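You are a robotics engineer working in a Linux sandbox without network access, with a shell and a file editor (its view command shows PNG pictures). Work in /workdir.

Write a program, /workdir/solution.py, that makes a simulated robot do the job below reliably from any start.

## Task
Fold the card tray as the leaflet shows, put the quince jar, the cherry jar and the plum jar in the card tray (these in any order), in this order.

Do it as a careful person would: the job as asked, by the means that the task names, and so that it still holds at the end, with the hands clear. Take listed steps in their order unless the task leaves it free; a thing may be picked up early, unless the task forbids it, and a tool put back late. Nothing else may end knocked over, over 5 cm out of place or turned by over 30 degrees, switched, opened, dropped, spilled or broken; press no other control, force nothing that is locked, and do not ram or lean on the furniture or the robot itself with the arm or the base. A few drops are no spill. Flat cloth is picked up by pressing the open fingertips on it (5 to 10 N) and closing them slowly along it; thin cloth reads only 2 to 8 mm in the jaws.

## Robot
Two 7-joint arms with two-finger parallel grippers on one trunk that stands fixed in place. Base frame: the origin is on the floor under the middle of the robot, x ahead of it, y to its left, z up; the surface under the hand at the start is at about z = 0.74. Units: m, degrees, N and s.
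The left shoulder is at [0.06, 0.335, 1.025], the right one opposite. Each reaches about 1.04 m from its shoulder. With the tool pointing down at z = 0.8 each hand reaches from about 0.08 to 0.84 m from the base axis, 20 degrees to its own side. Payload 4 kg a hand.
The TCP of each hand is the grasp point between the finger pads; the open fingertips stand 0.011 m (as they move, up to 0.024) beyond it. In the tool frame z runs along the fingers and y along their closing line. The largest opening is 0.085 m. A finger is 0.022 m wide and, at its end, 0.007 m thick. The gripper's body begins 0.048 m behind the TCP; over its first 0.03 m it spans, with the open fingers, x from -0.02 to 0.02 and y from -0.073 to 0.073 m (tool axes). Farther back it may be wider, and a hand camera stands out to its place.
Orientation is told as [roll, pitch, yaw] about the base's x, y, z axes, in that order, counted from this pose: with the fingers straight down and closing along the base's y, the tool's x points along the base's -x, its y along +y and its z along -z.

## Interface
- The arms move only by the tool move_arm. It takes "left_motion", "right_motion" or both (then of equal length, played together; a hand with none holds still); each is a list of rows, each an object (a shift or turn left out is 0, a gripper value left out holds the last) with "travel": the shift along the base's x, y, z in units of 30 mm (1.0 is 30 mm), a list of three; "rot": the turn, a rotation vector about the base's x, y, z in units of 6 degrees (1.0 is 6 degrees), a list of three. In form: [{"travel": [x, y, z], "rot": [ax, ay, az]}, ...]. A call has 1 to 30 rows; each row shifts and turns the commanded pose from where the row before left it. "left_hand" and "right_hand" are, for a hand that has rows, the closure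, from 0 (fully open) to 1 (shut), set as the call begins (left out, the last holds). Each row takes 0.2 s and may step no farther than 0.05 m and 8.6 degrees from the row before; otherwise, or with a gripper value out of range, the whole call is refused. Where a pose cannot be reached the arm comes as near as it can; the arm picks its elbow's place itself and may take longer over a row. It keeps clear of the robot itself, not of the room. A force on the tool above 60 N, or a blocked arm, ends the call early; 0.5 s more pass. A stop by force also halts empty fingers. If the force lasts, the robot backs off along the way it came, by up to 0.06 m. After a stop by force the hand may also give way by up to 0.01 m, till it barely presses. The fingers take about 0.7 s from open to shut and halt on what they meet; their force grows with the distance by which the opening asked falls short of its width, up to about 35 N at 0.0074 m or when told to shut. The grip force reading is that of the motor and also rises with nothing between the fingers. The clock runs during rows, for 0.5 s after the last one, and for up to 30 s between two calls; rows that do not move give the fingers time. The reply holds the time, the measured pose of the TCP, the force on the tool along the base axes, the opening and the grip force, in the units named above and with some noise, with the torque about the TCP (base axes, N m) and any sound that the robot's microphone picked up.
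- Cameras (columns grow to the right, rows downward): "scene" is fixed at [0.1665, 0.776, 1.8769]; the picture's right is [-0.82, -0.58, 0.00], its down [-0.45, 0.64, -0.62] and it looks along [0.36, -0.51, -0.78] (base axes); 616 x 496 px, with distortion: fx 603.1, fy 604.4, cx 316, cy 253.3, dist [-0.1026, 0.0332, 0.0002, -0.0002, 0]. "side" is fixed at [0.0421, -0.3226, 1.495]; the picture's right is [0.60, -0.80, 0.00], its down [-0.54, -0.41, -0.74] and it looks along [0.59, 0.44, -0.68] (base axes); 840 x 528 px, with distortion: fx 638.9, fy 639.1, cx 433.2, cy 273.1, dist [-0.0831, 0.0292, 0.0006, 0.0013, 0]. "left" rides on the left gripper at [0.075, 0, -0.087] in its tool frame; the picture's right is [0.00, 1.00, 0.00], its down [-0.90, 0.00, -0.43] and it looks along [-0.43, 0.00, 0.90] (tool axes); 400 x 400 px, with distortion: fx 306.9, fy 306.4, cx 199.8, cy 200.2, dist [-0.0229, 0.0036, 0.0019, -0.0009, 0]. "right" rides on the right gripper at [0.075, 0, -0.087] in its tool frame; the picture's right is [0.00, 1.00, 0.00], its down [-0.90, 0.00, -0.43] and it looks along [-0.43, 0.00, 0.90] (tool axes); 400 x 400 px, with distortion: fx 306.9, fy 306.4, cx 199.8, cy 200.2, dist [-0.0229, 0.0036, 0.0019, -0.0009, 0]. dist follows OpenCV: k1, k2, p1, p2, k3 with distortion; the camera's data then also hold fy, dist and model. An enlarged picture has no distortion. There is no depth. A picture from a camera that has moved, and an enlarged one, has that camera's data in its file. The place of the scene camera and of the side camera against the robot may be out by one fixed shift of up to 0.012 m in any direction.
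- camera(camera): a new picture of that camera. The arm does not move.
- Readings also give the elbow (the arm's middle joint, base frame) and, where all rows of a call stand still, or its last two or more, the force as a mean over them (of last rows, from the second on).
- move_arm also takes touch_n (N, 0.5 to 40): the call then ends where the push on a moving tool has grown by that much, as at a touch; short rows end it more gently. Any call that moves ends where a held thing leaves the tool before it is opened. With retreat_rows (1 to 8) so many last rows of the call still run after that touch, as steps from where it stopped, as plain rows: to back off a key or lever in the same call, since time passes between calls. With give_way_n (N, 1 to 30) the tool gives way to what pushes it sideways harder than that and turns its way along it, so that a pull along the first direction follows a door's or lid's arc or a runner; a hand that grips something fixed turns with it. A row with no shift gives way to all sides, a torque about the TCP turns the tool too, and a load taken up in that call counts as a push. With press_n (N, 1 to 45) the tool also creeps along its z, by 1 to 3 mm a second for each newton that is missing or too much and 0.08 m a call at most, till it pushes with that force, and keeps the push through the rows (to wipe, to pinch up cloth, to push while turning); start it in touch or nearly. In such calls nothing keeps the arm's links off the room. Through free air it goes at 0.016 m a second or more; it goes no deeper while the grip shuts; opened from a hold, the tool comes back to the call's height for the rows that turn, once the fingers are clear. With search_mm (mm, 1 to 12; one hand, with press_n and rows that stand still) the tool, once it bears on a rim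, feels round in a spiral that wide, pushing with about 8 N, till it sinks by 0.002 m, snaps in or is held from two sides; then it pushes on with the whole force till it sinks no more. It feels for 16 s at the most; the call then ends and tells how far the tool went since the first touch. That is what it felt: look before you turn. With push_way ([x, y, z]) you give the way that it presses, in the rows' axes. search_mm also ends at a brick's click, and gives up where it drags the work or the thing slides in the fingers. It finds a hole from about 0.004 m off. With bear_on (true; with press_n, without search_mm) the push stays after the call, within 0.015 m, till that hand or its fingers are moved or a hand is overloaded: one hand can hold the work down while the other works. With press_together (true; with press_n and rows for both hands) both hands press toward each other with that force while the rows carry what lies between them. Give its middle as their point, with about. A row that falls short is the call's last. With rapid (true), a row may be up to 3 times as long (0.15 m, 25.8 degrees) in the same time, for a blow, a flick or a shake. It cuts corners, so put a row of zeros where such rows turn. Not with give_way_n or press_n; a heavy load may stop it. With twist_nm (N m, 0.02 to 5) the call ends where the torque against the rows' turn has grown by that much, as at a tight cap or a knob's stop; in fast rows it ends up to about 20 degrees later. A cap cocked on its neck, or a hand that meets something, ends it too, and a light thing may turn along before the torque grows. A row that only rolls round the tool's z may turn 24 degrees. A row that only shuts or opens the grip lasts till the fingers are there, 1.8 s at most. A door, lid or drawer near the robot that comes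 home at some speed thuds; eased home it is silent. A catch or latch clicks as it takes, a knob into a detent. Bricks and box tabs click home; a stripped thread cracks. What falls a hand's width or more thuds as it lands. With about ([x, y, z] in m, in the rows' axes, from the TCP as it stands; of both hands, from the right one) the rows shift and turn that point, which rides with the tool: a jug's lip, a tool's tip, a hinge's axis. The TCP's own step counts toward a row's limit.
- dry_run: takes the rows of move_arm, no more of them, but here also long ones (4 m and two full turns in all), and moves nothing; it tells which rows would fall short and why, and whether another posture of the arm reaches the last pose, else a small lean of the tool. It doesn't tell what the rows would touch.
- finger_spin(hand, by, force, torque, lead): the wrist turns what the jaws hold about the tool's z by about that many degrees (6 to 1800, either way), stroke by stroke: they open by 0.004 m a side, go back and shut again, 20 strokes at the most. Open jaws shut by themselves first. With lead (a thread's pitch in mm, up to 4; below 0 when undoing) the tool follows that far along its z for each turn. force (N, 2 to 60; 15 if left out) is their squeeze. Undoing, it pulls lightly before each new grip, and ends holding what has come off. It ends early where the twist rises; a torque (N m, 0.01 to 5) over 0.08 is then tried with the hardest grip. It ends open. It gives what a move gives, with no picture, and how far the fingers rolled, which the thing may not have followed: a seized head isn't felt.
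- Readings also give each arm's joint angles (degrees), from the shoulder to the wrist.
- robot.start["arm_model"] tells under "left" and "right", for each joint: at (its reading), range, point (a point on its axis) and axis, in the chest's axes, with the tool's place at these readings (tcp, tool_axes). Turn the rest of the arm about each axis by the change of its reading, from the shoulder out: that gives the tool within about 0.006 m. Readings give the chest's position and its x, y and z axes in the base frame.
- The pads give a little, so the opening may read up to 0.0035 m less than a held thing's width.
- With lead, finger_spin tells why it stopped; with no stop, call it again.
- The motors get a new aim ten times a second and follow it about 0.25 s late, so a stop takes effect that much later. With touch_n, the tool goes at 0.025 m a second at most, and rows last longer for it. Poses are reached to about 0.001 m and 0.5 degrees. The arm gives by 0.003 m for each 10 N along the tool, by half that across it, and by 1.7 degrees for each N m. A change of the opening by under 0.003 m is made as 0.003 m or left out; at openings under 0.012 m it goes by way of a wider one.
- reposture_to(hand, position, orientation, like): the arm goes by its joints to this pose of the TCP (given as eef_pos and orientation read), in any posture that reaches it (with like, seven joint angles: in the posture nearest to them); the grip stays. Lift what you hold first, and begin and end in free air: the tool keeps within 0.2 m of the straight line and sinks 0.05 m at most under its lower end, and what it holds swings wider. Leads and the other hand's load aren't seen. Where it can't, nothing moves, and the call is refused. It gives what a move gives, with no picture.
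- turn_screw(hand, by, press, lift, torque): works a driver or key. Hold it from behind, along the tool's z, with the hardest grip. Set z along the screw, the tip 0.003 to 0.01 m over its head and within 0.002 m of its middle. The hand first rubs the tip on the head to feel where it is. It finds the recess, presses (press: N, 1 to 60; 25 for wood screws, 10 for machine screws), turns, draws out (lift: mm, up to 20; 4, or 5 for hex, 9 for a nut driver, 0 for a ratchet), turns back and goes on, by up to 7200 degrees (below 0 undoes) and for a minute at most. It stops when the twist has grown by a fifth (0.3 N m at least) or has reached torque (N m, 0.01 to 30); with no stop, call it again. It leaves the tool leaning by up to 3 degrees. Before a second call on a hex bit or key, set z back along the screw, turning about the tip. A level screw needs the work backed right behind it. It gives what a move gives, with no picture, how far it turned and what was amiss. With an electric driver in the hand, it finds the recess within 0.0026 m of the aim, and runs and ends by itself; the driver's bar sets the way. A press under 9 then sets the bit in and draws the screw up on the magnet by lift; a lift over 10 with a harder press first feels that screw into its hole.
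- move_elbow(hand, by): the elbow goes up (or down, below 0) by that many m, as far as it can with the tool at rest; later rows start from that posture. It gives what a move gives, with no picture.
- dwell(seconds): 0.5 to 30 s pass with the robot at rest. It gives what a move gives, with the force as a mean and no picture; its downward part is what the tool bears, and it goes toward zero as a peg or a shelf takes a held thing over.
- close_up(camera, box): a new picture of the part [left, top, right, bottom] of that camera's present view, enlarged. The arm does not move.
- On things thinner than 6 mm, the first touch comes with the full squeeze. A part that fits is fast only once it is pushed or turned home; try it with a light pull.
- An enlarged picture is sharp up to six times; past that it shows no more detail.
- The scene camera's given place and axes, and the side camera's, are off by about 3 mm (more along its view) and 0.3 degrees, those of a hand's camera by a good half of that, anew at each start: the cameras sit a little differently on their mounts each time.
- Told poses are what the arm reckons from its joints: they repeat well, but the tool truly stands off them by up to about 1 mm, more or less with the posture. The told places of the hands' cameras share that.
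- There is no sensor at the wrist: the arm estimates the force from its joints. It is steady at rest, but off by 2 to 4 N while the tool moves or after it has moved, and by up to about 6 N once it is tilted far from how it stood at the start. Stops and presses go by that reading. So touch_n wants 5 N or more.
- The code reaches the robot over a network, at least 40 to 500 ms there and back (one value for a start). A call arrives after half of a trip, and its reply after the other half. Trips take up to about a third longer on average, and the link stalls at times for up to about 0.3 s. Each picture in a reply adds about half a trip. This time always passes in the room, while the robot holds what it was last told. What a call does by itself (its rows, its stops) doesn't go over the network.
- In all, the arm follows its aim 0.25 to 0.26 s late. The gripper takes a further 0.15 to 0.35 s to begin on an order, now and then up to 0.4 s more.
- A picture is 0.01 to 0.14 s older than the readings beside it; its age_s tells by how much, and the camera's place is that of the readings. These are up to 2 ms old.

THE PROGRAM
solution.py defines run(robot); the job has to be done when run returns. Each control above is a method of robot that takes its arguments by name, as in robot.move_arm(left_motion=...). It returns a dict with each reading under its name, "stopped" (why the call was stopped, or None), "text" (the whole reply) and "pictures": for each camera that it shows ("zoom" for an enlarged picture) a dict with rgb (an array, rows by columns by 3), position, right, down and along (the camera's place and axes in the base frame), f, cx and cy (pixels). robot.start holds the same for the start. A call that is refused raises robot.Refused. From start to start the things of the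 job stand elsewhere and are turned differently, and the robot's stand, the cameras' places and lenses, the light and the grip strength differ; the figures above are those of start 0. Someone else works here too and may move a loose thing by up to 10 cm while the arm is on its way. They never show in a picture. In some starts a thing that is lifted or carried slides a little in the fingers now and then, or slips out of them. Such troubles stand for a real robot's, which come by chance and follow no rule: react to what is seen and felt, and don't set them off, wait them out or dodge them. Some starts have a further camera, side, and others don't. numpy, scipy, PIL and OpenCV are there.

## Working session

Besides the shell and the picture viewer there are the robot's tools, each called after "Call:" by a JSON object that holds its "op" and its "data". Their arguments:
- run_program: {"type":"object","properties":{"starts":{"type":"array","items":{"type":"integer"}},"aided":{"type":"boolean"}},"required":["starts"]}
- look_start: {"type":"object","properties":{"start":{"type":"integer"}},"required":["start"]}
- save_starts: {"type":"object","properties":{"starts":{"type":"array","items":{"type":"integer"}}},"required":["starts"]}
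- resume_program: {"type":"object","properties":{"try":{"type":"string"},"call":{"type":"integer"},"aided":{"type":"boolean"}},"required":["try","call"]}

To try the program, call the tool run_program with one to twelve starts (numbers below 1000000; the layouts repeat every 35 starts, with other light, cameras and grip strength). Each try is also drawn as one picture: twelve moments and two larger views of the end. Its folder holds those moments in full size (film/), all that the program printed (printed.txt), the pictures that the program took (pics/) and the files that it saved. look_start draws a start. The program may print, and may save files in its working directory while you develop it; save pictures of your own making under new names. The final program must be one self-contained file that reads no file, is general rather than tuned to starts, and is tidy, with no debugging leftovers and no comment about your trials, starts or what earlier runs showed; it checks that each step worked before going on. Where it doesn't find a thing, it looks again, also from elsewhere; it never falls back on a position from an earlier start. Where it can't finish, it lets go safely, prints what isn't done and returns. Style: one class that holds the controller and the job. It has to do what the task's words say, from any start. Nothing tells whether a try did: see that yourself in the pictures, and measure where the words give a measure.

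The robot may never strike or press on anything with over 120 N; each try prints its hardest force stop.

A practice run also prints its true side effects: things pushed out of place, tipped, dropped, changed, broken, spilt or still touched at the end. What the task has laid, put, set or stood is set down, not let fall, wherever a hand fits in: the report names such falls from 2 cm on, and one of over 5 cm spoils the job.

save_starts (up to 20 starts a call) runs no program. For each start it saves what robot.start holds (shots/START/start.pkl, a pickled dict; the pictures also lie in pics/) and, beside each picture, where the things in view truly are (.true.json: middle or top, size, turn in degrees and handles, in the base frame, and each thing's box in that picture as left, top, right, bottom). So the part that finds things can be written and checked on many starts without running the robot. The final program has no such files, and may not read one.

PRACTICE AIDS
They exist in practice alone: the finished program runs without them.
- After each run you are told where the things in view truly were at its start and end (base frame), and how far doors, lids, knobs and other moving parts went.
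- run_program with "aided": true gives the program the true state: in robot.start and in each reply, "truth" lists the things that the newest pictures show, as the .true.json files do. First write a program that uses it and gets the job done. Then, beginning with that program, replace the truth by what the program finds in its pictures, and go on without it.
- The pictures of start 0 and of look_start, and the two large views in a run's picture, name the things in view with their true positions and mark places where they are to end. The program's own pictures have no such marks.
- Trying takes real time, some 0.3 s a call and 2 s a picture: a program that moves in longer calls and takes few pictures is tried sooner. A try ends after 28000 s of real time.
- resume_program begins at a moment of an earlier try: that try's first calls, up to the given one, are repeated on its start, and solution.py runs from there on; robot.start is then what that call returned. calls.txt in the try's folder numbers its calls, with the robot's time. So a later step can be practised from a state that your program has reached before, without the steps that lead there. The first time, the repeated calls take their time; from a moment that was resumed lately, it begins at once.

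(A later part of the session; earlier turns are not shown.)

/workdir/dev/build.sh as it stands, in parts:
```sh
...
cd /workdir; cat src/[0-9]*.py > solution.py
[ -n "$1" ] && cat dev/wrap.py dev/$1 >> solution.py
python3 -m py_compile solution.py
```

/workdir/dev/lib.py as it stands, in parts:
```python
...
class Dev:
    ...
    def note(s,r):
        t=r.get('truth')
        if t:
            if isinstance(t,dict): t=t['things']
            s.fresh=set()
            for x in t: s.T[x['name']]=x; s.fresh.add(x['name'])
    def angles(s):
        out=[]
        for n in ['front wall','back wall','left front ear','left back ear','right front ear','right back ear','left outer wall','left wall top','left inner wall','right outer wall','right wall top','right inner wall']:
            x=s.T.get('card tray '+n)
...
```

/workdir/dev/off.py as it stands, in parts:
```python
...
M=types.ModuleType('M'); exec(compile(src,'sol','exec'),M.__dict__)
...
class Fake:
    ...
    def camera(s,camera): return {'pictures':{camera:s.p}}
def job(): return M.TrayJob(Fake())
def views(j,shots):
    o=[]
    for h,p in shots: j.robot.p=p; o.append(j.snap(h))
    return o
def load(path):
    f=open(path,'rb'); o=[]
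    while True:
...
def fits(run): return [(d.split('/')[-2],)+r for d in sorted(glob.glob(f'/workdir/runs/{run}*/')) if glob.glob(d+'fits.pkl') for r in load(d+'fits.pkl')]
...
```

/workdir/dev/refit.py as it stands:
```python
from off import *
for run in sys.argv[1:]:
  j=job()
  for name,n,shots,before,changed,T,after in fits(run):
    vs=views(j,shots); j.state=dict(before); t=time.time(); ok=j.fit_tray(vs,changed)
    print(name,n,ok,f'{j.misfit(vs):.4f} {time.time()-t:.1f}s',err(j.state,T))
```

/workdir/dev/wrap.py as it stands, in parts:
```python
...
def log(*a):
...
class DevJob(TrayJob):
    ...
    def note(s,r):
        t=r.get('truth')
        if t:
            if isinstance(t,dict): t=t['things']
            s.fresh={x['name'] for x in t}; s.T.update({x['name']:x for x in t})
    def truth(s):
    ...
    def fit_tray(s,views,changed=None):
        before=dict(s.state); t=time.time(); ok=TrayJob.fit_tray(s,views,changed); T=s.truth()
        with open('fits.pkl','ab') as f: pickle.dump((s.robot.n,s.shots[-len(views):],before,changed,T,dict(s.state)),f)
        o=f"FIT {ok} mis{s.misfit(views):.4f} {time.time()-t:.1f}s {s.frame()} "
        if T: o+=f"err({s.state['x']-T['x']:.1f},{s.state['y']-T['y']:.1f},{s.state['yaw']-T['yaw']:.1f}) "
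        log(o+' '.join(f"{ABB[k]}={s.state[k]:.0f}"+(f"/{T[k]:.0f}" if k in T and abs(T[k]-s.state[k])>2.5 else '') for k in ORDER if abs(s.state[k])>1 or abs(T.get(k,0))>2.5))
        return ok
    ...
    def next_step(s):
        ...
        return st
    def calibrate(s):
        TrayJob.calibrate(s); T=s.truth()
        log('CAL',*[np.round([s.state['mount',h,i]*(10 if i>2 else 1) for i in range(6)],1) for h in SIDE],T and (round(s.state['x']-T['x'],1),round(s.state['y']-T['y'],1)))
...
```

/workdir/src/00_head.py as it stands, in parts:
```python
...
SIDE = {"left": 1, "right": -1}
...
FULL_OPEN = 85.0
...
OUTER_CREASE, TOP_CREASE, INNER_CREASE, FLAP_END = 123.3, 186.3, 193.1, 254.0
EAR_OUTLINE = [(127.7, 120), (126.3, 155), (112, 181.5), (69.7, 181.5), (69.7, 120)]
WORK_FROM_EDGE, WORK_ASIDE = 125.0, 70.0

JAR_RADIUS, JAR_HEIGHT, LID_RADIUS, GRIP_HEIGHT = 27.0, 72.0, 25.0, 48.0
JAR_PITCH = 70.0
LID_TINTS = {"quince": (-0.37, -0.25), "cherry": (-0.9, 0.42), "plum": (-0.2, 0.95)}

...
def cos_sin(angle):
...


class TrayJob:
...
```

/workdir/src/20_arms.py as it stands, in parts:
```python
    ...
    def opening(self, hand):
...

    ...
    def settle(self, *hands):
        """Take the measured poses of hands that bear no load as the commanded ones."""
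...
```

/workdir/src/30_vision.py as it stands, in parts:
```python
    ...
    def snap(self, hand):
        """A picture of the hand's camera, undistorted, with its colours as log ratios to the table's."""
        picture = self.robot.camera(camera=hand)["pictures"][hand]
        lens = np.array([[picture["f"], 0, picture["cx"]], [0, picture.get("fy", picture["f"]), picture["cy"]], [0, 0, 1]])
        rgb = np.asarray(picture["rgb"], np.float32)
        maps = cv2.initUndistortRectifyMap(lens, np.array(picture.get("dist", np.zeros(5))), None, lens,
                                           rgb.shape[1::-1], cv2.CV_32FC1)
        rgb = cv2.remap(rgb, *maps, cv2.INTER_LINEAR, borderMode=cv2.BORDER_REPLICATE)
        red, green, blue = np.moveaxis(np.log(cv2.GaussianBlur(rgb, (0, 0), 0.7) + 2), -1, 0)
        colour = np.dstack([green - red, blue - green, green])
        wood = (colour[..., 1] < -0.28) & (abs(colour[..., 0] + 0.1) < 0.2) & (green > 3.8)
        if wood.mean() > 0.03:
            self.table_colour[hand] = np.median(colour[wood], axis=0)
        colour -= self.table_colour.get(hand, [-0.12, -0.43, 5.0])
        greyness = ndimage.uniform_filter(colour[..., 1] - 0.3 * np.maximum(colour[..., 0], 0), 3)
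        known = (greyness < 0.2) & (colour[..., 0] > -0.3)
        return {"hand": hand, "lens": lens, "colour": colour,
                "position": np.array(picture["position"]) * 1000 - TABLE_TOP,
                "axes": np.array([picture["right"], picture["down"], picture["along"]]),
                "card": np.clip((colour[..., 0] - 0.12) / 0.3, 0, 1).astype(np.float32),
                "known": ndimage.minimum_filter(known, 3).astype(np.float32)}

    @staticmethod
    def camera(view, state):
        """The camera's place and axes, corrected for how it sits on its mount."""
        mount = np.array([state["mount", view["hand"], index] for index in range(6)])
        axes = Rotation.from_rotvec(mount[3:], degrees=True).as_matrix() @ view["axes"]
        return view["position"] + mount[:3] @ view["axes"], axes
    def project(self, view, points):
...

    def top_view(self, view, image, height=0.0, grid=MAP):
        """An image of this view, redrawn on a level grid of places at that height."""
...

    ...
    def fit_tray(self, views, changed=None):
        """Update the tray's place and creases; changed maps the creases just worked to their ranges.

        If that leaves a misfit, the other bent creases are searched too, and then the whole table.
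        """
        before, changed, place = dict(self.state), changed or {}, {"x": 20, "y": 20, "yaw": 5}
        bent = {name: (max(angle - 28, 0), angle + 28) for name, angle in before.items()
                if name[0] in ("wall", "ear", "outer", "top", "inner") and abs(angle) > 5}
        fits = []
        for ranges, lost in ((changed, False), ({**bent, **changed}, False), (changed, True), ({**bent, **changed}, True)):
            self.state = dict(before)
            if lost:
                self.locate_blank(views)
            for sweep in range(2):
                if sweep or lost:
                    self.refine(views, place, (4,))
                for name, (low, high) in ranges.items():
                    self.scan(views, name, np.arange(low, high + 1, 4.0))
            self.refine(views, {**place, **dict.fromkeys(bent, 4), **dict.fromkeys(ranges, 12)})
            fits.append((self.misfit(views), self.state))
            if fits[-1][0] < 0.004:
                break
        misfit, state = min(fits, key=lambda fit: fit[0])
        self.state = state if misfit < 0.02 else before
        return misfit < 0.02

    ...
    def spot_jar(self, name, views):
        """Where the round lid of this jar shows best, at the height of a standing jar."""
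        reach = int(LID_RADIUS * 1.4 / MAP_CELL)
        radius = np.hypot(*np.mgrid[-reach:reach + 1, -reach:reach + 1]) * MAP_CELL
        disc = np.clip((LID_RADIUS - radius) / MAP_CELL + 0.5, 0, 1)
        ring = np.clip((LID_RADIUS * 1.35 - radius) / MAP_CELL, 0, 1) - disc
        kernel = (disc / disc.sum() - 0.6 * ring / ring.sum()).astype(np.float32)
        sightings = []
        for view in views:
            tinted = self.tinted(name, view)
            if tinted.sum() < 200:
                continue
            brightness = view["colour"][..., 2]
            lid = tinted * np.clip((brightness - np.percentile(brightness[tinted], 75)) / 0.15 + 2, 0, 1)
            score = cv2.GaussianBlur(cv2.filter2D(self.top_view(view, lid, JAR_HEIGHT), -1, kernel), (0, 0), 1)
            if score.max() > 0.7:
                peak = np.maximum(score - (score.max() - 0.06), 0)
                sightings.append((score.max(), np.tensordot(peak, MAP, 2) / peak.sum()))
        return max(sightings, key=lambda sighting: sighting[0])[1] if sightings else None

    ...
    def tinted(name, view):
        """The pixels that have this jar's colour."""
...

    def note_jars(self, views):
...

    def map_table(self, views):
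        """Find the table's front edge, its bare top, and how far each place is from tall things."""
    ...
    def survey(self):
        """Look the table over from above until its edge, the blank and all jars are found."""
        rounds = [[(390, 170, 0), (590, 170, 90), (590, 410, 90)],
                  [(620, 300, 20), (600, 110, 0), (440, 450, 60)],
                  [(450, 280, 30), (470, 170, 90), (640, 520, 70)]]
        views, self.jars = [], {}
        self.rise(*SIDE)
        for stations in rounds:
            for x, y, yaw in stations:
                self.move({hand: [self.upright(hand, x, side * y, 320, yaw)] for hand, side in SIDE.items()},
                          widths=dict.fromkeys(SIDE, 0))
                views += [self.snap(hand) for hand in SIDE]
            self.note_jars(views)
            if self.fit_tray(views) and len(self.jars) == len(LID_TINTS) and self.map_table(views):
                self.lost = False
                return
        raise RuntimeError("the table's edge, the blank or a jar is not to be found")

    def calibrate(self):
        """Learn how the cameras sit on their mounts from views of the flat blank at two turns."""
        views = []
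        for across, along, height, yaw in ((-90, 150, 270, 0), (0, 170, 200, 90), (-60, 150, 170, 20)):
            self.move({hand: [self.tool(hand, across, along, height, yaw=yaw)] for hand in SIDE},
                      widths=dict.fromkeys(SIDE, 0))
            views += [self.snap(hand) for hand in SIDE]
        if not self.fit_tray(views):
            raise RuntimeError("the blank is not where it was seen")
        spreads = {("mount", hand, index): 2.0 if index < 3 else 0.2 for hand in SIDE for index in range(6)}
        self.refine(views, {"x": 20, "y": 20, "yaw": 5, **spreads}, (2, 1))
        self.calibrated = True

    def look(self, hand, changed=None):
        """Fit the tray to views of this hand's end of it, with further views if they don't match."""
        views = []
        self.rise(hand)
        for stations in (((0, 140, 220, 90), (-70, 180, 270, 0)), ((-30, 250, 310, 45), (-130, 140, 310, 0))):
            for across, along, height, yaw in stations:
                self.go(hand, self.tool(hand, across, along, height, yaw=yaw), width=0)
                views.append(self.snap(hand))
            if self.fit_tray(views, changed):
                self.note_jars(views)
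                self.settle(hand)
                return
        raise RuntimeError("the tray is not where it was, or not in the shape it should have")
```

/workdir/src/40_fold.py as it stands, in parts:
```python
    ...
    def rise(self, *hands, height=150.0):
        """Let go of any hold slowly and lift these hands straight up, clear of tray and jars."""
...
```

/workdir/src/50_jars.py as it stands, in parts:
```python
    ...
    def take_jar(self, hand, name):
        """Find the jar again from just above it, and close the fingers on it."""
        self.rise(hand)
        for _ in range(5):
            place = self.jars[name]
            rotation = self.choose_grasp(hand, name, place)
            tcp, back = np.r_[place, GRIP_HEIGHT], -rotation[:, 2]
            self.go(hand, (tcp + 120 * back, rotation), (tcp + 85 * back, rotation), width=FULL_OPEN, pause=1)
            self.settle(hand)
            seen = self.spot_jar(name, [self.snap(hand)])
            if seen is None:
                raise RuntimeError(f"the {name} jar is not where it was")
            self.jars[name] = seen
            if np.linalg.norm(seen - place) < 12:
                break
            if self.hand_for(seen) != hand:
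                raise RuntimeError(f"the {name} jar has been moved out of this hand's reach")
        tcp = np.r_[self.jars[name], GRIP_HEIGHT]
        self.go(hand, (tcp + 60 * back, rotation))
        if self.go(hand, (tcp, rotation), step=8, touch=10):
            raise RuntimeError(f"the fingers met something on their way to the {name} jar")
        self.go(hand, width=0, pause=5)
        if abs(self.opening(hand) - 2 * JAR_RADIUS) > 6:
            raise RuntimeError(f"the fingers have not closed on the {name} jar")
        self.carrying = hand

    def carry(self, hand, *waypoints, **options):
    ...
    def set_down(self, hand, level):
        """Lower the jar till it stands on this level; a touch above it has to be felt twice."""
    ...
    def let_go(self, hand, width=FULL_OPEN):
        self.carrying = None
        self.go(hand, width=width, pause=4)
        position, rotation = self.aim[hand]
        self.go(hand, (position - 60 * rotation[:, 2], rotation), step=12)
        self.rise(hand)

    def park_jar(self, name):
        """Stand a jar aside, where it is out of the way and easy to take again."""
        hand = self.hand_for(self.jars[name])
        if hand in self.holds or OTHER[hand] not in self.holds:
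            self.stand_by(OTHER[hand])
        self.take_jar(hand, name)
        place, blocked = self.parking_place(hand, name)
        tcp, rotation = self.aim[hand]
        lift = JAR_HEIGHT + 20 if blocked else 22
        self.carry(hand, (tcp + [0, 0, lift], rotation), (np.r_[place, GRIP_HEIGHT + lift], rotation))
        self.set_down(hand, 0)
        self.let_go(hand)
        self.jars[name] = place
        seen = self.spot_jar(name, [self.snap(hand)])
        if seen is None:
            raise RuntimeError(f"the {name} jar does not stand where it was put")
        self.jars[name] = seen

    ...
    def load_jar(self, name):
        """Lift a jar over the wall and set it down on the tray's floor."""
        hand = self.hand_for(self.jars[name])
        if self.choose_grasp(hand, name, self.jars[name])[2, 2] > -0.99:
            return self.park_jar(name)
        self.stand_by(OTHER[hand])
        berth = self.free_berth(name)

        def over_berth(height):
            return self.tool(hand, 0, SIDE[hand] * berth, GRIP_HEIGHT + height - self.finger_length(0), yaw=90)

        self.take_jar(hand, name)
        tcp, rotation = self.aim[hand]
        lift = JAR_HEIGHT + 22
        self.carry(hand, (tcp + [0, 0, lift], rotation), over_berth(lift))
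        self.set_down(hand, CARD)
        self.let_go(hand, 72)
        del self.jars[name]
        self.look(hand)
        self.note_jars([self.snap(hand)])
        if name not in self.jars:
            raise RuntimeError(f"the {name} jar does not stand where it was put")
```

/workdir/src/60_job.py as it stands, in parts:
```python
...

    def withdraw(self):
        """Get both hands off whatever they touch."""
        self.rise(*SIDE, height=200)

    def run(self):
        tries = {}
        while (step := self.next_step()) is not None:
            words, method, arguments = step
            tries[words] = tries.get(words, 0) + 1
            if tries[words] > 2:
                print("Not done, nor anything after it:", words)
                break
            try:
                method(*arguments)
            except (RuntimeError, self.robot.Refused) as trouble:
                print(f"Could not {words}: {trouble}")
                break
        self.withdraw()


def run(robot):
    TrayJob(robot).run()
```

View /workdir/view/s.png

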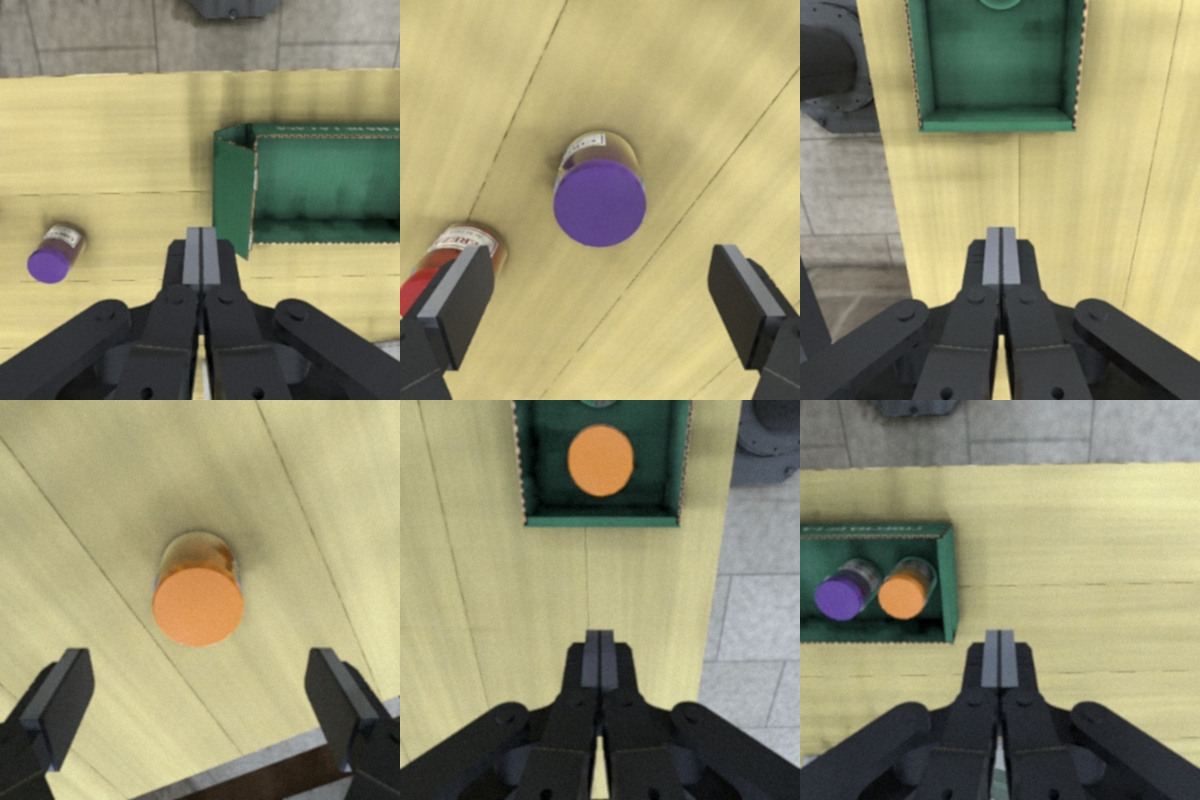

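```bash
cd /workdir; cat > /tmp/t2.py <<'EOF'
import sys; sys.path.insert(0,'/workdir/dev')
from off import *
import cv2
from scipy.optimize import least_squares
F=fits('051'); j=job(); rows=[]
for run,n,shots,before,changed,T,after in F:
    vs=views(j,shots); j.state=dict(after)
    for name in M.LID_TINTS:
        if name not in T: continue
        for v in vs:
            p=j.spot_jar(name,[v])
            if p is None or np.linalg.norm(p-T[name][:2])>15: continue
            cam=j.camera(v,j.state)[0]
            away=np.arctan2(*(p-cam[:2])[::-1]); an=away+np.radians(np.linspace(-80,80,17)); r=np.arange(10,40,.25)
            grid=p+np.stack([np.cos(an),np.sin(an)],-1)[:,None]*r[None,:,None]
            pr=j.top_view(v,j.tinted(name,v),72,grid)
            e=10+pr.sum(1)*.25
            pts=p+np.stack([np.cos(an),np.sin(an)],-1)*e[:,None]
            f=least_squares(lambda q:np.linalg.norm(pts-q[:2],axis=1)-q[2],[*p,25],loss='soft_l1',f_scale=.5)
            d=(p-cam[:2]); u=d/np.linalg.norm(d)
            rows.append((name,n,round(np.linalg.norm(d)/(cam[2]-72),2),round(f.x[2],1),round((f.x[:2]-T[name][:2])@u,1),round((p-T[name][:2])@u,1)))
for r in rows[::2]: print(*r)
EOF
python3 /tmp/t2.py; python3 -c "
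import json;d=json.load(open('/workdir/shots/20/pics/000_scene.true.json'));print([x for x in (d['things'] if isinstance(d,dict) else d) if 'jar' in x['name']][:1])"
```

```text
quince 9 0.4 24.6 -2.4 -2.0
cherry 9 0.31 23.9 -1.6 -2.6
plum 9 0.65 23.2 -2.5 -2.9
plum 30 1.18 23.5 1.8 -1.7
quince 62 1.07 24.1 -1.2 -0.5
quince 85 1.06 23.9 -0.6 -0.2
quince 107 1.07 24.1 -1.0 -0.5
quince 137 1.07 24.5 -0.0 0.9
plum 162 1.0 23.4 2.3 -0.9
plum 181 0.99 23.9 1.3 -1.4
quince 200 1.06 24.1 -0.5 -0.1
plum 217 0.98 23.7 2.0 -0.0
quince 247 1.03 24.0 -0.2 0.2
quince 251 1.2 22.9 0.2 -0.6
[{'name': 'quince jar', 'centre': [0.54, 0.473, 0.776], 'size': [0.054, 0.054, 0.072], 'yaw': -148.0, 'tilt': 0, 'foot_top_z': [0.74, 0.812], 'box': [480, 241, 509, 275]}]
```

```bash
cd /workdir; python3 - <<'EOF'
p='src/00_head.py'; s=open(p).read()
s=s.replace('JAR_RADIUS, JAR_HEIGHT, LID_RADIUS, GRIP_HEIGHT = 27.0, 72.0, 25.0, 48.0','JAR_RADIUS, JAR_HEIGHT, LID_RADIUS, LID_HEIGHT, GRIP_HEIGHT = 27.0, 72.0, 24.0, 68.0, 48.0')
s=s.replace('LID_TINTS = {"quince": (-0.37, -0.25), "cherry": (-0.9, 0.42), "plum": (-0.2, 0.95)}','JARS = ("quince", "cherry", "plum")')
s=s.replace('''EAR_OUTLINE =''','''CREASES = ("wall", "ear", "outer", "top", "inner")
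EAR_OUTLINE =''')
open(p,'w').write(s)
p='src/30_vision.py'; s=open(p).read()
s=s.replace('LID_TINTS','JARS').replace('self.top_view(view, lid, JAR_HEIGHT)','self.top_view(view, lid, LID_HEIGHT)')
s=s.replace('if name[0] in ("wall", "ear", "outer", "top", "inner") and','if name[0] in CREASES and')
s=s.replace('''        return {"hand": hand, "lens": lens, "colour": colour,
''','''        view = {"hand": hand, "lens": lens, "colour": colour,
''')
s=s.replace('''                "known": ndimage.minimum_filter(known, 3).astype(np.float32)}
''','''                "known": ndimage.minimum_filter(known, 3).astype(np.float32)}
        rim = (JAR_RADIUS + 4) * np.transpose(cos_sin(np.arange(0, 360, 30)))
        for place in self.jars.values():
            outline = self.project(view, np.array([[*point, height] for point in place + rim for height in (0, JAR_HEIGHT)]))
            cv2.fillConvexPoly(view["known"], cv2.convexHull(np.clip(outline, -9999, 9999).astype(np.int32)), 0)
        return view
''')
s=s.replace('''        views, self.jars = [], {}
        self.rise(*SIDE)
''','''        views, found = [], {}
        unsure = {name: (0, 104) for name in self.state if name[0] in CREASES and self.calibrated}
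        self.rise(*SIDE)
''')
s=s.replace('''            self.note_jars(views)
            if self.fit_tray(views) and len(self.jars) == len(JARS) and self.map_table(views):''','''            found = self.note_jars(views)
            if self.fit_tray(views, unsure) and len(found) == len(JARS) and self.map_table(views):''')
s=s.replace("views, found = [], {}","views = []")
s=s.replace('''        for name in JARS:
            place = self.spot_jar(name, views)
            if place is not None:
                self.jars[name] = place
''','''        """Note the places of the jars that these views show; returns their names."""
        found = {name: place for name in JARS if (place := self.spot_jar(name, views)) is not None}
        self.jars.update(found)
        return set(found)
''')
s=s.replace('''                self.note_jars(views)
                self.settle(hand)
                return
''','''                self.settle(hand)
                return self.note_jars(views)
''')
open(p,'w').write(s)
p='src/50_jars.py'; s=open(p).read()
s=s.replace('''        del self.jars[name]
        self.look(hand)
        self.note_jars([self.snap(hand)])
        if name not in self.jars:
            raise''','''        self.jars[name] = over_berth(0)[0][:2]
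        if name not in self.note_jars([self.snap(hand)]) | self.look(hand):
            raise''')
open(p,'w').write(s)
p='src/60_job.py'; s=open(p).read()
a=s.index('    def withdraw(self):')
s=s[:a]+'''    def withdraw(self):
        """Get both hands off whatever they touch, the working one first; a jar in hand is set down."""
        hand = self.carrying
        if hand and self.opening(hand) > 2 * JAR_RADIUS - 10:
            self.attempt("set the jar down", self.put_back, hand)
        self.carrying = None
        for hand in sorted(SIDE, key=lambda hand: hand in self.holds):
            if hand not in self.holds:
                self.settle(hand)
            if 2 < self.opening(hand) < FULL_OPEN - 5 and hand not in self.holds:
                self.attempt("open the fingers", self.go, hand, width=min(self.opening(hand) + 20, FULL_OPEN), pause=4)
            self.attempt("lift a hand", self.rise, hand)
            self.attempt("draw a hand back", self.stand_by, hand)

    def attempt(self, words, method, *arguments, **options):
        try:
            method(*arguments, **options)
        except (RuntimeError, self.robot.Refused) as trouble:
            print(f"Could not {words}: {trouble}")
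            return False
        return True

    def run(self):
        tries = {}
        while (step := self.next_step()) is not None:
            words, method, arguments = step
            tries[words] = tries.get(words, 0) + 1
            if tries[words] > 3:
                print("Not done, nor anything after it:", words)
                break
            if not self.attempt(words, method, *arguments):
                self.withdraw()
                self.lost = True
        self.withdraw()


def run(robot):
    TrayJob(robot).run()
'''
open(p,'w').write(s)
p='src/50_jars.py'; s=open(p).read()
s=s.replace('''        self.carrying = hand
''','''        self.carrying, self.taken_from = hand, (tcp, rotation)
''')
s=s.replace('''    def park_jar(self, name):''','''    def put_back(self, hand):
        """Return the jar in hand to where it was taken from."""
        (position, rotation), (tcp, grasp) = self.aim[hand], self.taken_from
        height = GRIP_HEIGHT + JAR_HEIGHT + 25
        self.carry(hand, (np.r_[position[:2], height], rotation), (np.r_[tcp[:2], height], grasp))
        self.set_down(hand, 0)
        self.let_go(hand)

    def park_jar(self, name):''')
open(p,'w').write(s)
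p='src/00_head.py'; s=open(p).read()
s=s.replace("        self.carrying = None\n","        self.carrying = None\n        self.taken_from = None\n")
open(p,'w').write(s)
p='dev/wrap.py'; s=open(p).read()
s=s.replace('LID_TINTS','JARS')
s=s.replace("    def calibrate(s):","""    def attempt(s,words,method,*a,**k):
        try: method(*a,**k)
        except (RuntimeError,s.robot.Refused) as e:
            log('FAIL',s.robot.n,words,e); print('Could not',words,e); return False
        return True
    def calibrate(s):""")
s=s.replace("pickle.dump((s.robot.n,s.shots[-len(views):],before,changed,T,dict(s.state)),f)","pickle.dump((s.robot.n,s.shots[-len(views):],{**before,'JARS':dict(s.jars)},changed,T,dict(s.state)),f)")
s=s.replace("""            s.fresh={x['name'] for x in t};""","""            for x in t:
                o=s.T.get(x['name'])
                if o and (x['name'].endswith('jar') or x['name']=='card tray') and not s.carrying and np.linalg.norm(np.subtract(o['centre'],x['centre'])[:2])>0.02: log('MOVED',s.robot.n,x['name'],o['centre'],x['centre'],o['yaw'],x['yaw'])
            s.fresh={x['name'] for x in t};""")
open(p,'w').write(s)
p='dev/off.py'; s=open(p).read()
open(p,'w').write(s)
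p='dev/refit.py'; s=open(p).read()
s=s.replace("vs=views(j,shots); j.state=dict(before);","j.jars=before.pop('JARS',{}); j.state=dict(before); vs=views(j,shots);")
open(p,'w').write(s)
EOF
dev/build.sh full.py
```

```text
(no output)
```

Call:
{"op": "run_program", "data": {"starts": [0,1,2,3,4,5], "aided": true}}

```text
start 0: the program ran to its end; ended at 848 s after 387 calls; force stops 0; side effects: none; picture: runs/053_start0/film.png
truly, at the start (base frame, m): card tray middle [0.611, -0.013, 0.742], turned -61.0 degrees; quince jar middle [0.62, 0.437, 0.776], turned -82.0 degrees; card tray inside top [0.615, -0.011, 0.743], turned -61.0 degrees; cherry jar middle [0.808, -0.19, 0.777], turned -172.0 degrees; plum jar middle [0.768, -0.283, 0.776], turned 26.0 degrees; card tray left front ear middle [0.454, 0.071, 0.742], turned to -0.0 degrees (shut 90.0, open 0.0); card tray right front ear middle [0.599, -0.191, 0.742], turned to 0.0 degrees (shut 90.0, open 0.0); card tray left inner wall middle [0.503, 0.183, 0.742], turned to -0.0 degrees (shut 90.0, open 0.0); card tray left wall top middle [0.519, 0.153, 0.742], turned to -0.0 degrees (shut 90.0, open 0.0); card tray left outer wall middle [0.536, 0.122, 0.742], turned to 0.0 degrees (shut 90.0, open 0.0); card tray front wall middle [0.525, -0.061, 0.742], turned to -0.0 degrees (shut 90.0, open 0.0); card tray right outer wall middle [0.686, -0.149, 0.742], turned to -0.0 degrees (shut 90.0, open 0.0); card tray right wall top middle [0.703, -0.179, 0.741], turned to -0.0 degrees (shut 90.0, open 0.0); card tray left back ear middle [0.623, 0.165, 0.742], turned to 0.0 degrees (shut 90.0, open 0.0); card tray right inner wall middle [0.72, -0.209, 0.741], turned to 0.0 degrees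 (shut 90.0, open 0.0); card tray right back ear middle [0.769, -0.097, 0.741], turned to 0.0 degrees (shut 90.0, open 0.0)
truly, at the end (base frame, m): card tray middle [0.564, 0.068, 0.741], turned -87.0 degrees; quince jar middle [0.56, 0.14, 0.779], turned -48.0 degrees; card tray inside top [0.568, 0.068, 0.743], turned -87.0 degrees; cherry jar middle [0.571, -0.003, 0.779], turned 163.0 degrees; plum jar middle [0.566, 0.071, 0.779], turned -2.0 degrees; card tray right wall top middle [0.571, -0.052, 0.804], turned to 93.7 degrees (shut 90.0, open 0.0); card tray left wall top middle [0.557, 0.188, 0.804], turned to 94.1 degrees (shut 90.0, open 0.0); card tray right front ear middle [0.535, -0.054, 0.772], turned to 89.6 degrees (shut 90.0, open 0.0); card tray right outer wall middle [0.572, -0.055, 0.773], turned to 89.6 degrees (shut 90.0, open 0.0); card tray left front ear middle [0.521, 0.186, 0.772], turned to 89.6 degrees (shut 90.0, open 0.0); card tray left outer wall middle [0.557, 0.191, 0.773], turned to 89.6 degrees (shut 90.0, open 0.0); card tray right inner wall middle [0.571, -0.048, 0.773], turned to 85.7 degrees (shut 90.0, open 0.0); card tray left inner wall middle [0.557, 0.184, 0.773], turned to 85.3 degrees (shut 90.0, open 0.0); card tray right back ear middle [0.608, -0.05, 0.771], turned to 89.6 degrees (shut 90.0, open 0.0); card tray left back ear middle [0.593, 0.19, 0.771], turned to 89.6 degrees (shut 90.0, open 0.0); card tray front wall middle [0.498, 0.064, 0.773], turned to 90.3 degrees (shut 90.0, open 0.0)
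truly, parts that move: card tray left front ear turns from 90 (shut) to 0 (open) degrees: -0 at the start, -0.3 to 130.6 on the way, 89.6 at the end; card tray right front ear turns from 90 (shut) to 0 (open) degrees: 0 at the start, -0.3 to 129.6 on the way, 89.6 at the end; card tray left inner wall turns from 90 (shut) to 0 (open) degrees: -0 at the start, -0 to 108.3 on the way, 85.3 at the end; card tray left wall top turns from 90 (shut) to 0 (open) degrees: -0 at the start, -0 to 95 on the way, 94.1 at the end; card tray left outer wall turns from 90 (shut) to 0 (open) degrees: 0 at the start, 0 to 92.8 on the way, 89.6 at the end; card tray front wall turns from 90 (shut) to 0 (open) degrees: -0 at the start, -0 to 134.3 on the way, 90.3 at the end; card tray right outer wall turns from 90 (shut) to 0 (open) degrees: -0 at the start, -0 to 92 on the way, 89.6 at the end; card tray right wall top turns from 90 (shut) to 0 (open) degrees: -0 at the start, -0.5 to 98.2 on the way, 93.7 at the end

start 1: the program ran to its end; ended at 255 s after 128 calls; force stops 0; side effects: none; picture: runs/053_start1/film.png
truly, at the start (base frame, m): card tray middle [0.614, -0.018, 0.741], turned 65.0 degrees; quince jar middle [0.593, 0.339, 0.776], turned 22.0 degrees; card tray inside top [0.61, -0.016, 0.743], turned 65.0 degrees; cherry jar middle [0.619, -0.319, 0.776], turned -16.0 degrees; plum jar middle [0.749, -0.3, 0.776], turned 88.0 degrees; card tray right back ear middle [0.59, 0.159, 0.741], turned to 0.0 degrees (shut 90.0, open 0.0); card tray left inner wall middle [0.518, -0.22, 0.741], turned to 0.0 degrees (shut 90.0, open 0.0); card tray left wall top middle [0.532, -0.189, 0.741], turned to 0.0 degrees (shut 90.0, open 0.0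); card tray back wall middle [0.525, 0.024, 0.741], turned to 0.0 degrees (shut 90.0, open 0.0); card tray left outer wall middle [0.547, -0.158, 0.741], turned to 0.0 degrees (shut 90.0, open 0.0); card tray right outer wall middle [0.68, 0.123, 0.741], turned to 0.0 degrees (shut 90.0, open 0.0); card tray left back ear middle [0.462, -0.112, 0.741], turned to 0.0 degrees (shut 90.0, open 0.0); card tray right wall top middle [0.695, 0.154, 0.741], turned to 0.0 degrees (shut 90.0, open 0.0); card tray left front ear middle [0.637, -0.194, 0.741], turned to 0.0 degrees (shut 90.0, open 0.0); card tray right inner wall middle [0.709, 0.185, 0.741], turned to 0.0 degrees (shut 90.0, open 0.0); card tray right front ear middle [0.765, 0.077, 0.741], turned to 0.0 degrees (shut 90.0, open 0.0)
truly, at the end (base frame, m): card tray middle [0.564, 0.069, 0.742], turned 89.0 degrees; quince jar middle [0.653, 0.378, 0.776], turned 22.0 degrees; card tray inside top [0.56, 0.069, 0.743], turned 89.0 degrees; cherry jar middle [0.617, -0.361, 0.776], turned -16.0 degrees; plum jar middle [0.749, -0.3, 0.776], turned 88.0 degrees; card tray right inner wall middle [0.567, 0.293, 0.742], turned to -0.1 degrees (shut 90.0, open 0.0); card tray left inner wall middle [0.561, -0.155, 0.742], turned to -0.1 degrees (shut 90.0, open 0.0); card tray right wall top middle [0.567, 0.259, 0.742], turned to -0.1 degrees (shut 90.0, open 0.0); card tray left wall top middle [0.562, -0.121, 0.742], turned to -0.1 degrees (shut 90.0, open 0.0); card tray right outer wall middle [0.566, 0.224, 0.742], turned to 0.1 degrees (shut 90.0, open 0.0); card tray left outer wall middle [0.562, -0.086, 0.742], turned to 0.1 degrees (shut 90.0, open 0.0); card tray left back ear middle [0.465, -0.08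, 0.742], turned to -0.1 degrees (shut 90.0, open 0.0); card tray right back ear middle [0.469, 0.22, 0.742], turned to -0.1 degrees (shut 90.0, open 0.0); card tray right front ear middle [0.663, 0.217, 0.742], turned to 0.1 degrees (shut 90.0, open 0.0); card tray left front ear middle [0.659, -0.082, 0.742], turned to 0.1 degrees (shut 90.0, open 0.0); card tray back wall middle [0.466, 0.07, 0.742], turned to -0.2 degrees (shut 90.0, open 0.0)
truly, parts that move: card tray right back ear turns from 90 (shut) to 0 (open) degrees: 0 at the start, -0.2 to 0.2 on the way, -0.1 at the end; card tray left inner wall turns from 90 (shut) to 0 (open) degrees: 0 at the start, -0.1 to 0 on the way, -0.1 at the end; card tray left wall top turns from 90 (shut) to 0 (open) degrees: 0 at the start, -0.1 to 0 on the way, -0.1 at the end; card tray back wall turns from 90 (shut) to 0 (open) degrees: 0 at the start, -0.2 to 0 on the way, -0.2 at the end; card tray left outer wall turns from 90 (shut) to 0 (open) degrees: 0 at the start, 0 to 0.1 on the way, 0.1 at the end; card tray right outer wall turns from 90 (shut) to 0 (open) degrees: 0 at the start, 0 to 0.1 on the way, 0.1 at the end; card tray left back ear turns from 90 (shut) to 0 (open) degrees: 0 at the start, -0.2 to 0 on the way, -0.1 at the end; card tray right wall top turns from 90 (shut) to 0 (open) degrees: 0 at the start, -0.1 to 0.1 on the way, -0.1 at the end
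Not done, nor anything after it: crease the far wall

start 2: the program ran to its end; ended at 768 s after 355 calls; force stops 0; side effects: none; picture: runs/053_start2/film.png
truly, at the start (base frame, m): card tray middle [0.681, 0.056, 0.741], turned -85.0 degrees; quince jar middle [0.56, 0.27, 0.776], turned 3.0 degrees; card tray inside top [0.684, 0.057, 0.743], turned -85.0 degrees; cherry jar middle [0.683, -0.369, 0.776], turned -121.0 degrees; plum jar middle [0.585, -0.349, 0.776], turned -165.0 degrees; card tray left front ear middle [0.572, 0.198, 0.741], turned to 0.0 degrees (shut 90.0, open 0.0); card tray front wall middle [0.583, 0.048, 0.741], turned to 0.0 degrees (shut 90.0, open 0.0); card tray right front ear middle [0.597, -0.101, 0.741], turned to 0.0 degrees (shut 90.0, open 0.0); card tray left outer wall middle [0.668, 0.211, 0.741], turned to 0.0 degrees (shut 90.0, open 0.0); card tray right inner wall middle [0.699, -0.167, 0.741], turned to 0.0 degrees (shut 90.0, open 0.0); card tray left wall top middle [0.665, 0.246, 0.741], turned to 0.0 degrees (shut 90.0, open 0.0); card tray right wall top middle [0.696, -0.133, 0.741], turned to 0.0 degrees (shut 90.0, open 0.0); card tray left inner wall middle [0.662, 0.28, 0.741], turned to 0.0 degrees (shut 90.0, open 0.0); card tray right outer wall middle [0.693, -0.098, 0.741], turned to 0.0 degrees (shut 90.0, open 0.0)
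truly, at the end (base frame, m): card tray middle [0.587, 0.066, 0.741], turned -85.0 degrees; quince jar middle [0.655, 0.381, 0.776], turned 3.0 degrees; card tray inside top [0.591, 0.067, 0.743], turned -85.0 degrees; cherry jar middle [0.683, -0.369, 0.776], turned -121.0 degrees; plum jar middle [0.585, -0.349, 0.776], turned -165.0 degrees; card tray right inner wall middle [0.604, -0.118, 0.818], turned to 23.5 degrees (shut 90.0, open 0.0); card tray right wall top middle [0.603, -0.105, 0.787], turned to 2.6 degrees (shut 90.0, open 0.0); card tray left wall top middle [0.575, 0.186, 0.804], turned to 93.7 degrees (shut 90.0, open 0.0); card tray left front ear middle [0.539, 0.182, 0.772], turned to 89.6 degrees (shut 90.0, open 0.0); card tray left outer wall middle [0.575, 0.189, 0.773], turned to 89.6 degrees (shut 90.0, open 0.0); card tray right outer wall middle [0.601, -0.079, 0.763], turned to 43.1 degrees (shut 90.0, open 0.0); card tray right front ear middle [0.562, -0.058, 0.772], turned to 87.0 degrees (shut 90.0, open 0.0); card tray left inner wall middle [0.576, 0.182, 0.773], turned to 85.6 degrees (shut 90.0, open 0.0); card tray left back ear middle [0.611, 0.189, 0.771], turned to 89.6 degrees (shut 90.0, open 0.0); card tray right back ear middle [0.634, -0.051, 0.771], turned to 87.6 degrees (shut 90.0, open 0.0); card tray front wall middle [0.521, 0.06, 0.773], turned to 90.4 degrees (shut 90.0, open 0.0)
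truly, parts that move: card tray left front ear turns from 90 (shut) to 0 (open) degrees: 0 at the start, -0.2 to 129.9 on the way, 89.6 at the end; card tray front wall turns from 90 (shut) to 0 (open) degrees: 0 at the start, 0 to 134.2 on the way, 90.4 at the end; card tray right front ear turns from 90 (shut) to 0 (open) degrees: 0 at the start, -0.2 to 129.3 on the way, 87 at the end; card tray left outer wall turns from 90 (shut) to 0 (open) degrees: 0 at the start, 0 to 92.5 on the way, 89.6 at the end; card tray right inner wall turns from 90 (shut) to 0 (open) degrees: 0 at the start, 0 to 48.3 on the way, 23.5 at the end; card tray left wall top turns from 90 (shut) to 0 (open) degrees: 0 at the start, -0.4 to 94.9 on the way, 93.7 at the end; card tray right wall top turns from 90 (shut) to 0 (open) degrees: 0 at the start, 0 to 13.1 on the way, 2.6 at the end; card tray left inner wall turns from 90 (shut) to 0 (open) degrees: 0 at the start, 0 to 110.3 on the way, 85.6 at the end
Not done, nor anything after it: roll and lock the left end

start 3: the program ran to its end; ended at 37 s after 20 calls; force stops 0; side effects: none; picture: runs/053_start3/film.png
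truly, at the start (base frame, m): card tray middle [0.646, -0.155, 0.741], turned -78.0 degrees; quince jar middle [0.518, 0.135, 0.776], turned -6.0 degrees; card tray inside top [0.65, -0.154, 0.743], turned -78.0 degrees; cherry jar middle [0.581, -0.517, 0.776], turned -112.0 degrees; plum jar middle [0.737, -0.451, 0.776], turned 128.0 degrees; card tray right front ear middle [0.583, -0.321, 0.741], turned to 0.0 degrees (shut 90.0, open 0.0); card tray right inner wall middle [0.693, -0.374, 0.741], turned to 0.0 degrees (shut 90.0, open 0.0); card tray right wall top middle [0.686, -0.34, 0.741], turned to 0.0 degrees (shut 90.0, open 0.0); card tray right outer wall middle [0.678, -0.306, 0.741], turned to 0.0 degrees (shut 90.0, open 0.0); card tray left front ear middle [0.521, -0.028, 0.741], turned to 0.0 degrees (shut 90.0, open 0.0); card tray left inner wall middle [0.6, 0.065, 0.741], turned to 0.0 degrees (shut 90.0, open 0.0); card tray left wall top middle [0.607, 0.031, 0.741], turned to 0.0 degrees (shut 90.0, open 0.0); card tray left outer wall middle [0.614, -0.003, 0.741], turned to 0.0 degrees (shut 90.0, open 0.0); card tray right back ear middle [0.772, -0.281, 0.741], turned to 0.0 degrees (shut 90.0, open 0.0); card tray front wall middle [0.55, -0.175, 0.741], turned to 0.0 degrees (shut 90.0, open 0.0); card tray left back ear middle [0.71, 0.012, 0.741], turned to 0.0 degrees (shut 90.0, open 0.0)
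truly, at the end (base frame, m): card tray middle [0.646, -0.155, 0.741], turned -78.0 degrees; quince jar middle [0.518, 0.135, 0.776], turned -6.0 degrees; card tray inside top [0.65, -0.154, 0.743], turned -78.0 degrees; cherry jar middle [0.581, -0.517, 0.776], turned -112.0 degrees; plum jar middle [0.737, -0.451, 0.776], turned 128.0 degrees; card tray front wall middle [0.55, -0.175, 0.741], turned to 0.0 degrees (shut 90.0, open 0.0); card tray left front ear middle [0.521, -0.028, 0.741], turned to 0.0 degrees (shut 90.0, open 0.0)
truly, parts that move: card tray right front ear turns from 90 (shut) to 0 (open) degrees: 0 at the start, 0 to 0 on the way, 0 at the end; card tray right inner wall turns from 90 (shut) to 0 (open) degrees: 0 at the start, 0 to 0 on the way, 0 at the end; card tray right wall top turns from 90 (shut) to 0 (open) degrees: 0 at the start, 0 to 0 on the way, 0 at the end; card tray right outer wall turns from 90 (shut) to 0 (open) degrees: 0 at the start, 0 to 0 on the way, 0 at the end; card tray left front ear turns from 90 (shut) to 0 (open) degrees: 0 at the start, 0 to 0 on the way, 0 at the end; card tray left inner wall turns from 90 (shut) to 0 (open) degrees: 0 at the start, 0 to 0 on the way, 0 at the end; card tray left wall top turns from 90 (shut) to 0 (open) degrees: 0 at the start, 0 to 0 on the way, 0 at the end; card tray left outer wall turns from 90 (shut) to 0 (open) degrees: 0 at the start, 0 to 0 on the way, 0 at the end
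Could not look the table over the right hand fell short of a pose
Could not draw a hand back the right hand fell short of a pose
Could not look the table over the right hand fell short of a pose
Could not draw a hand back the right hand fell short of a pose
Could not look the table over the right hand fell short of a pose
Could not draw a hand back the right hand fell short of a pose
Not done, nor anything after it: look the table over
Could not draw a hand back the right hand fell short of a pose

start 4: the program ran to its end; ended at 910 s after 389 calls; force stops 0; side effects: none; picture: runs/053_start4/film.png
truly, at the start (base frame, m): card tray middle [0.65, -0.044, 0.741], turned 82.0 degrees; quince jar middle [0.625, 0.313, 0.776], turned 97.0 degrees; card tray inside top [0.646, -0.043, 0.743], turned 82.0 degrees; cherry jar middle [0.544, -0.328, 0.776], turned 52.0 degrees; plum jar middle [0.769, -0.277, 0.776], turned -91.0 degrees; card tray left inner wall middle [0.617, -0.265, 0.741], turned to 0.0 degrees (shut 90.0, open 0.0); card tray left wall top middle [0.622, -0.231, 0.741], turned to 0.0 degrees (shut 90.0, open 0.0); card tray left back ear middle [0.532, -0.178, 0.741], turned to 0.0 degrees (shut 90.0, open 0.0); card tray left outer wall middle [0.627, -0.197, 0.741], turned to 0.0 degrees (shut 90.0, open 0.0); card tray right back ear middle [0.576, 0.119, 0.741], turned to 0.0 degrees (shut 90.0, open 0.0); card tray left front ear middle [0.723, -0.206, 0.741], turned to 0.0 degrees (shut 90.0, open 0.0); card tray back wall middle [0.552, -0.029, 0.741], turned to 0.0 degrees (shut 90.0, open 0.0); card tray right outer wall middle [0.672, 0.11, 0.741], turned to 0.0 degrees (shut 90.0, open 0.0); card tray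 right wall top middle [0.678, 0.144, 0.741], turned to 0.0 degrees (shut 90.0, open 0.0); card tray right inner wall middle [0.683, 0.178, 0.741], turned to 0.0 degrees (shut 90.0, open 0.0); card tray front wall middle [0.747, -0.058, 0.741], turned to 0.0 degrees (shut 90.0, open 0.0)
truly, at the end (base frame, m): card tray middle [0.523, 0.068, 0.741], turned 89.0 degrees; quince jar middle [0.525, 0.137, 0.779], turned 127.0 degrees; card tray inside top [0.519, 0.068, 0.743], turned 89.0 degrees; cherry jar middle [0.525, 0.073, 0.779], turned 23.0 degrees; plum jar middle [0.525, -0.002, 0.779], turned -123.0 degrees; card tray left wall top middle [0.521, -0.052, 0.804], turned to 93.8 degrees (shut 90.0, open 0.0); card tray right wall top middle [0.525, 0.189, 0.804], turned to 94.0 degrees (shut 90.0, open 0.0); card tray left back ear middle [0.485, -0.051, 0.772], turned to 89.6 degrees (shut 90.0, open 0.0); card tray left outer wall middle [0.521, -0.055, 0.773], turned to 89.6 degrees (shut 90.0, open 0.0); card tray right back ear middle [0.489, 0.189, 0.772], turned to 89.6 degrees (shut 90.0, open 0.0); card tray right outer wall middle [0.525, 0.192, 0.773], turned to 89.6 degrees (shut 90.0, open 0.0); card tray left inner wall middle [0.521, -0.048, 0.773], turned to 85.5 degrees (shut 90.0, open 0.0); card tray right inner wall middle [0.525, 0.185, 0.773], turned to 85.4 degrees (shut 90.0, open 0.0); card tray left front ear middle [0.558, -0.052, 0.772], turned to 89.6 degrees (shut 90.0, open 0.0); card tray right front ear middle [0.562, 0.188, 0.772], turned to 89.6 degrees (shut 90.0, open 0.0); card tray back wall middle [0.457, 0.07, 0.773], turned to 90.1 degrees (shut 90.0, open 0.0)
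truly, parts that move: card tray left inner wall turns from 90 (shut) to 0 (open) degrees: 0 at the start, 0 to 107 on the way, 85.5 at the end; card tray left wall top turns from 90 (shut) to 0 (open) degrees: 0 at the start, 0 to 98.8 on the way, 93.8 at the end; card tray left back ear turns from 90 (shut) to 0 (open) degrees: 0 at the start, -1 to 128.4 on the way, 89.6 at the end; card tray left outer wall turns from 90 (shut) to 0 (open) degrees: 0 at the start, 0 to 91.1 on the way, 89.6 at the end; card tray right back ear turns from 90 (shut) to 0 (open) degrees: 0 at the start, -1 to 129.1 on the way, 89.6 at the end; card tray left front ear turns from 90 (shut) to 0 (open) degrees: 0 at the start, -0.1 to 131.6 on the way, 89.6 at the end; card tray back wall turns from 90 (shut) to 0 (open) degrees: 0 at the start, 0 to 134.6 on the way, 90.1 at the end; card tray right outer wall turns from 90 (shut) to 0 (open) degrees: 0 at the start, 0 to 92.1 on the way, 89.6 at the end

start 5: the program ran to its end; ended at 840 s after 383 calls; force stops 0; side effects: none; picture: runs/053_start5/film.png
truly, at the start (base frame, m): card tray middle [0.536, 0.052, 0.741], turned 59.0 degrees; quince jar middle [0.668, 0.397, 0.776], turned -146.0 degrees; card tray inside top [0.533, 0.054, 0.743], turned 59.0 degrees; cherry jar middle [0.65, -0.385, 0.776], turned -118.0 degrees; plum jar middle [0.477, -0.305, 0.776], turned 45.0 degrees; card tray left inner wall middle [0.422, -0.141, 0.741], turned to 0.0 degrees (shut 90.0, open 0.0); card tray left front ear middle [0.543, -0.127, 0.741], turned to 0.0 degrees (shut 90.0, open 0.0); card tray left wall top middle [0.44, -0.112, 0.741], turned to 0.0 degrees (shut 90.0, open 0.0); card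 tray back wall middle [0.452, 0.102, 0.741], turned to 0.0 degrees (shut 90.0, open 0.0); card tray left outer wall middle [0.457, -0.082, 0.741], turned to 0.0 degrees (shut 90.0, open 0.0); card tray right back ear middle [0.529, 0.23, 0.741], turned to 0.0 degrees (shut 90.0, open 0.0); card tray left back ear middle [0.377, -0.028, 0.741], turned to 0.0 degrees (shut 90.0, open 0.0); card tray right outer wall middle [0.615, 0.185, 0.741], turned to 0.0 degrees (shut 90.0, open 0.0); card tray right wall top middle [0.633, 0.215, 0.741], turned to 0.0 degrees (shut 90.0, open 0.0); card tray front wall middle [0.621, 0.002, 0.741], turned to 0.0 degrees (shut 90.0, open 0.0); card tray right inner wall middle [0.65, 0.245, 0.741], turned to 0.0 degrees (shut 90.0, open 0.0)
truly, at the end (base frame, m): card tray middle [0.479, 0.067, 0.741], turned 88.0 degrees; quince jar middle [0.484, 0.137, 0.779], turned -118.0 degrees; card tray inside top [0.475, 0.067, 0.743], turned 88.0 degrees; cherry jar middle [0.479, -0.005, 0.779], turned -150.0 degrees; plum jar middle [0.48, 0.07, 0.779], turned 22.0 degrees; card tray left wall top middle [0.475, -0.053, 0.804], turned to 94.0 degrees (shut 90.0, open 0.0); card tray right wall top middle [0.484, 0.187, 0.804], turned to 94.8 degrees (shut 90.0, open 0.0); card tray left back ear middle [0.439, -0.052, 0.772], turned to 89.6 degrees (shut 90.0, open 0.0); card tray left outer wall middle [0.475, -0.056, 0.773], turned to 89.6 degrees (shut 90.0, open 0.0); card tray right back ear middle [0.447, 0.188, 0.772], turned to 89.6 degrees (shut 90.0, open 0.0); card tray left inner wall middle [0.475, -0.049, 0.773], turned to 85.3 degrees (shut 90.0, open 0.0); card tray right outer wall middle [0.484, 0.191, 0.773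], turned to 89.6 degrees (shut 90.0, open 0.0); card tray right inner wall middle [0.483, 0.183, 0.773], turned to 84.6 degrees (shut 90.0, open 0.0); card tray left front ear middle [0.512, -0.054, 0.772], turned to 89.6 degrees (shut 90.0, open 0.0); card tray right front ear middle [0.52, 0.186, 0.772], turned to 89.6 degrees (shut 90.0, open 0.0); card tray back wall middle [0.413, 0.069, 0.773], turned to 89.9 degrees (shut 90.0, open 0.0)
truly, parts that move: card tray left inner wall turns from 90 (shut) to 0 (open) degrees: 0 at the start, 0 to 104.3 on the way, 85.3 at the end; card tray left front ear turns from 90 (shut) to 0 (open) degrees: 0 at the start, -0.2 to 130.3 on the way, 89.6 at the end; card tray left wall top turns from 90 (shut) to 0 (open) degrees: 0 at the start, -0.5 to 99.2 on the way, 94 at the end; card tray back wall turns from 90 (shut) to 0 (open) degrees: 0 at the start, 0 to 134 on the way, 89.9 at the end; card tray left outer wall turns from 90 (shut) to 0 (open) degrees: 0 at the start, 0 to 91.2 on the way, 89.6 at the end; card tray right back ear turns from 90 (shut) to 0 (open) degrees: 0 at the start, 0 to 129.5 on the way, 89.6 at the end; card tray left back ear turns from 90 (shut) to 0 (open) degrees: 0 at the start, 0 to 130.4 on the way, 89.6 at the end; card tray right outer wall turns from 90 (shut) to 0 (open) degrees: 0 at the start, 0 to 91.4 on the way, 89.6 at the end
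Could not move the plum jar aside the fingers have not closed on the plum jar
```

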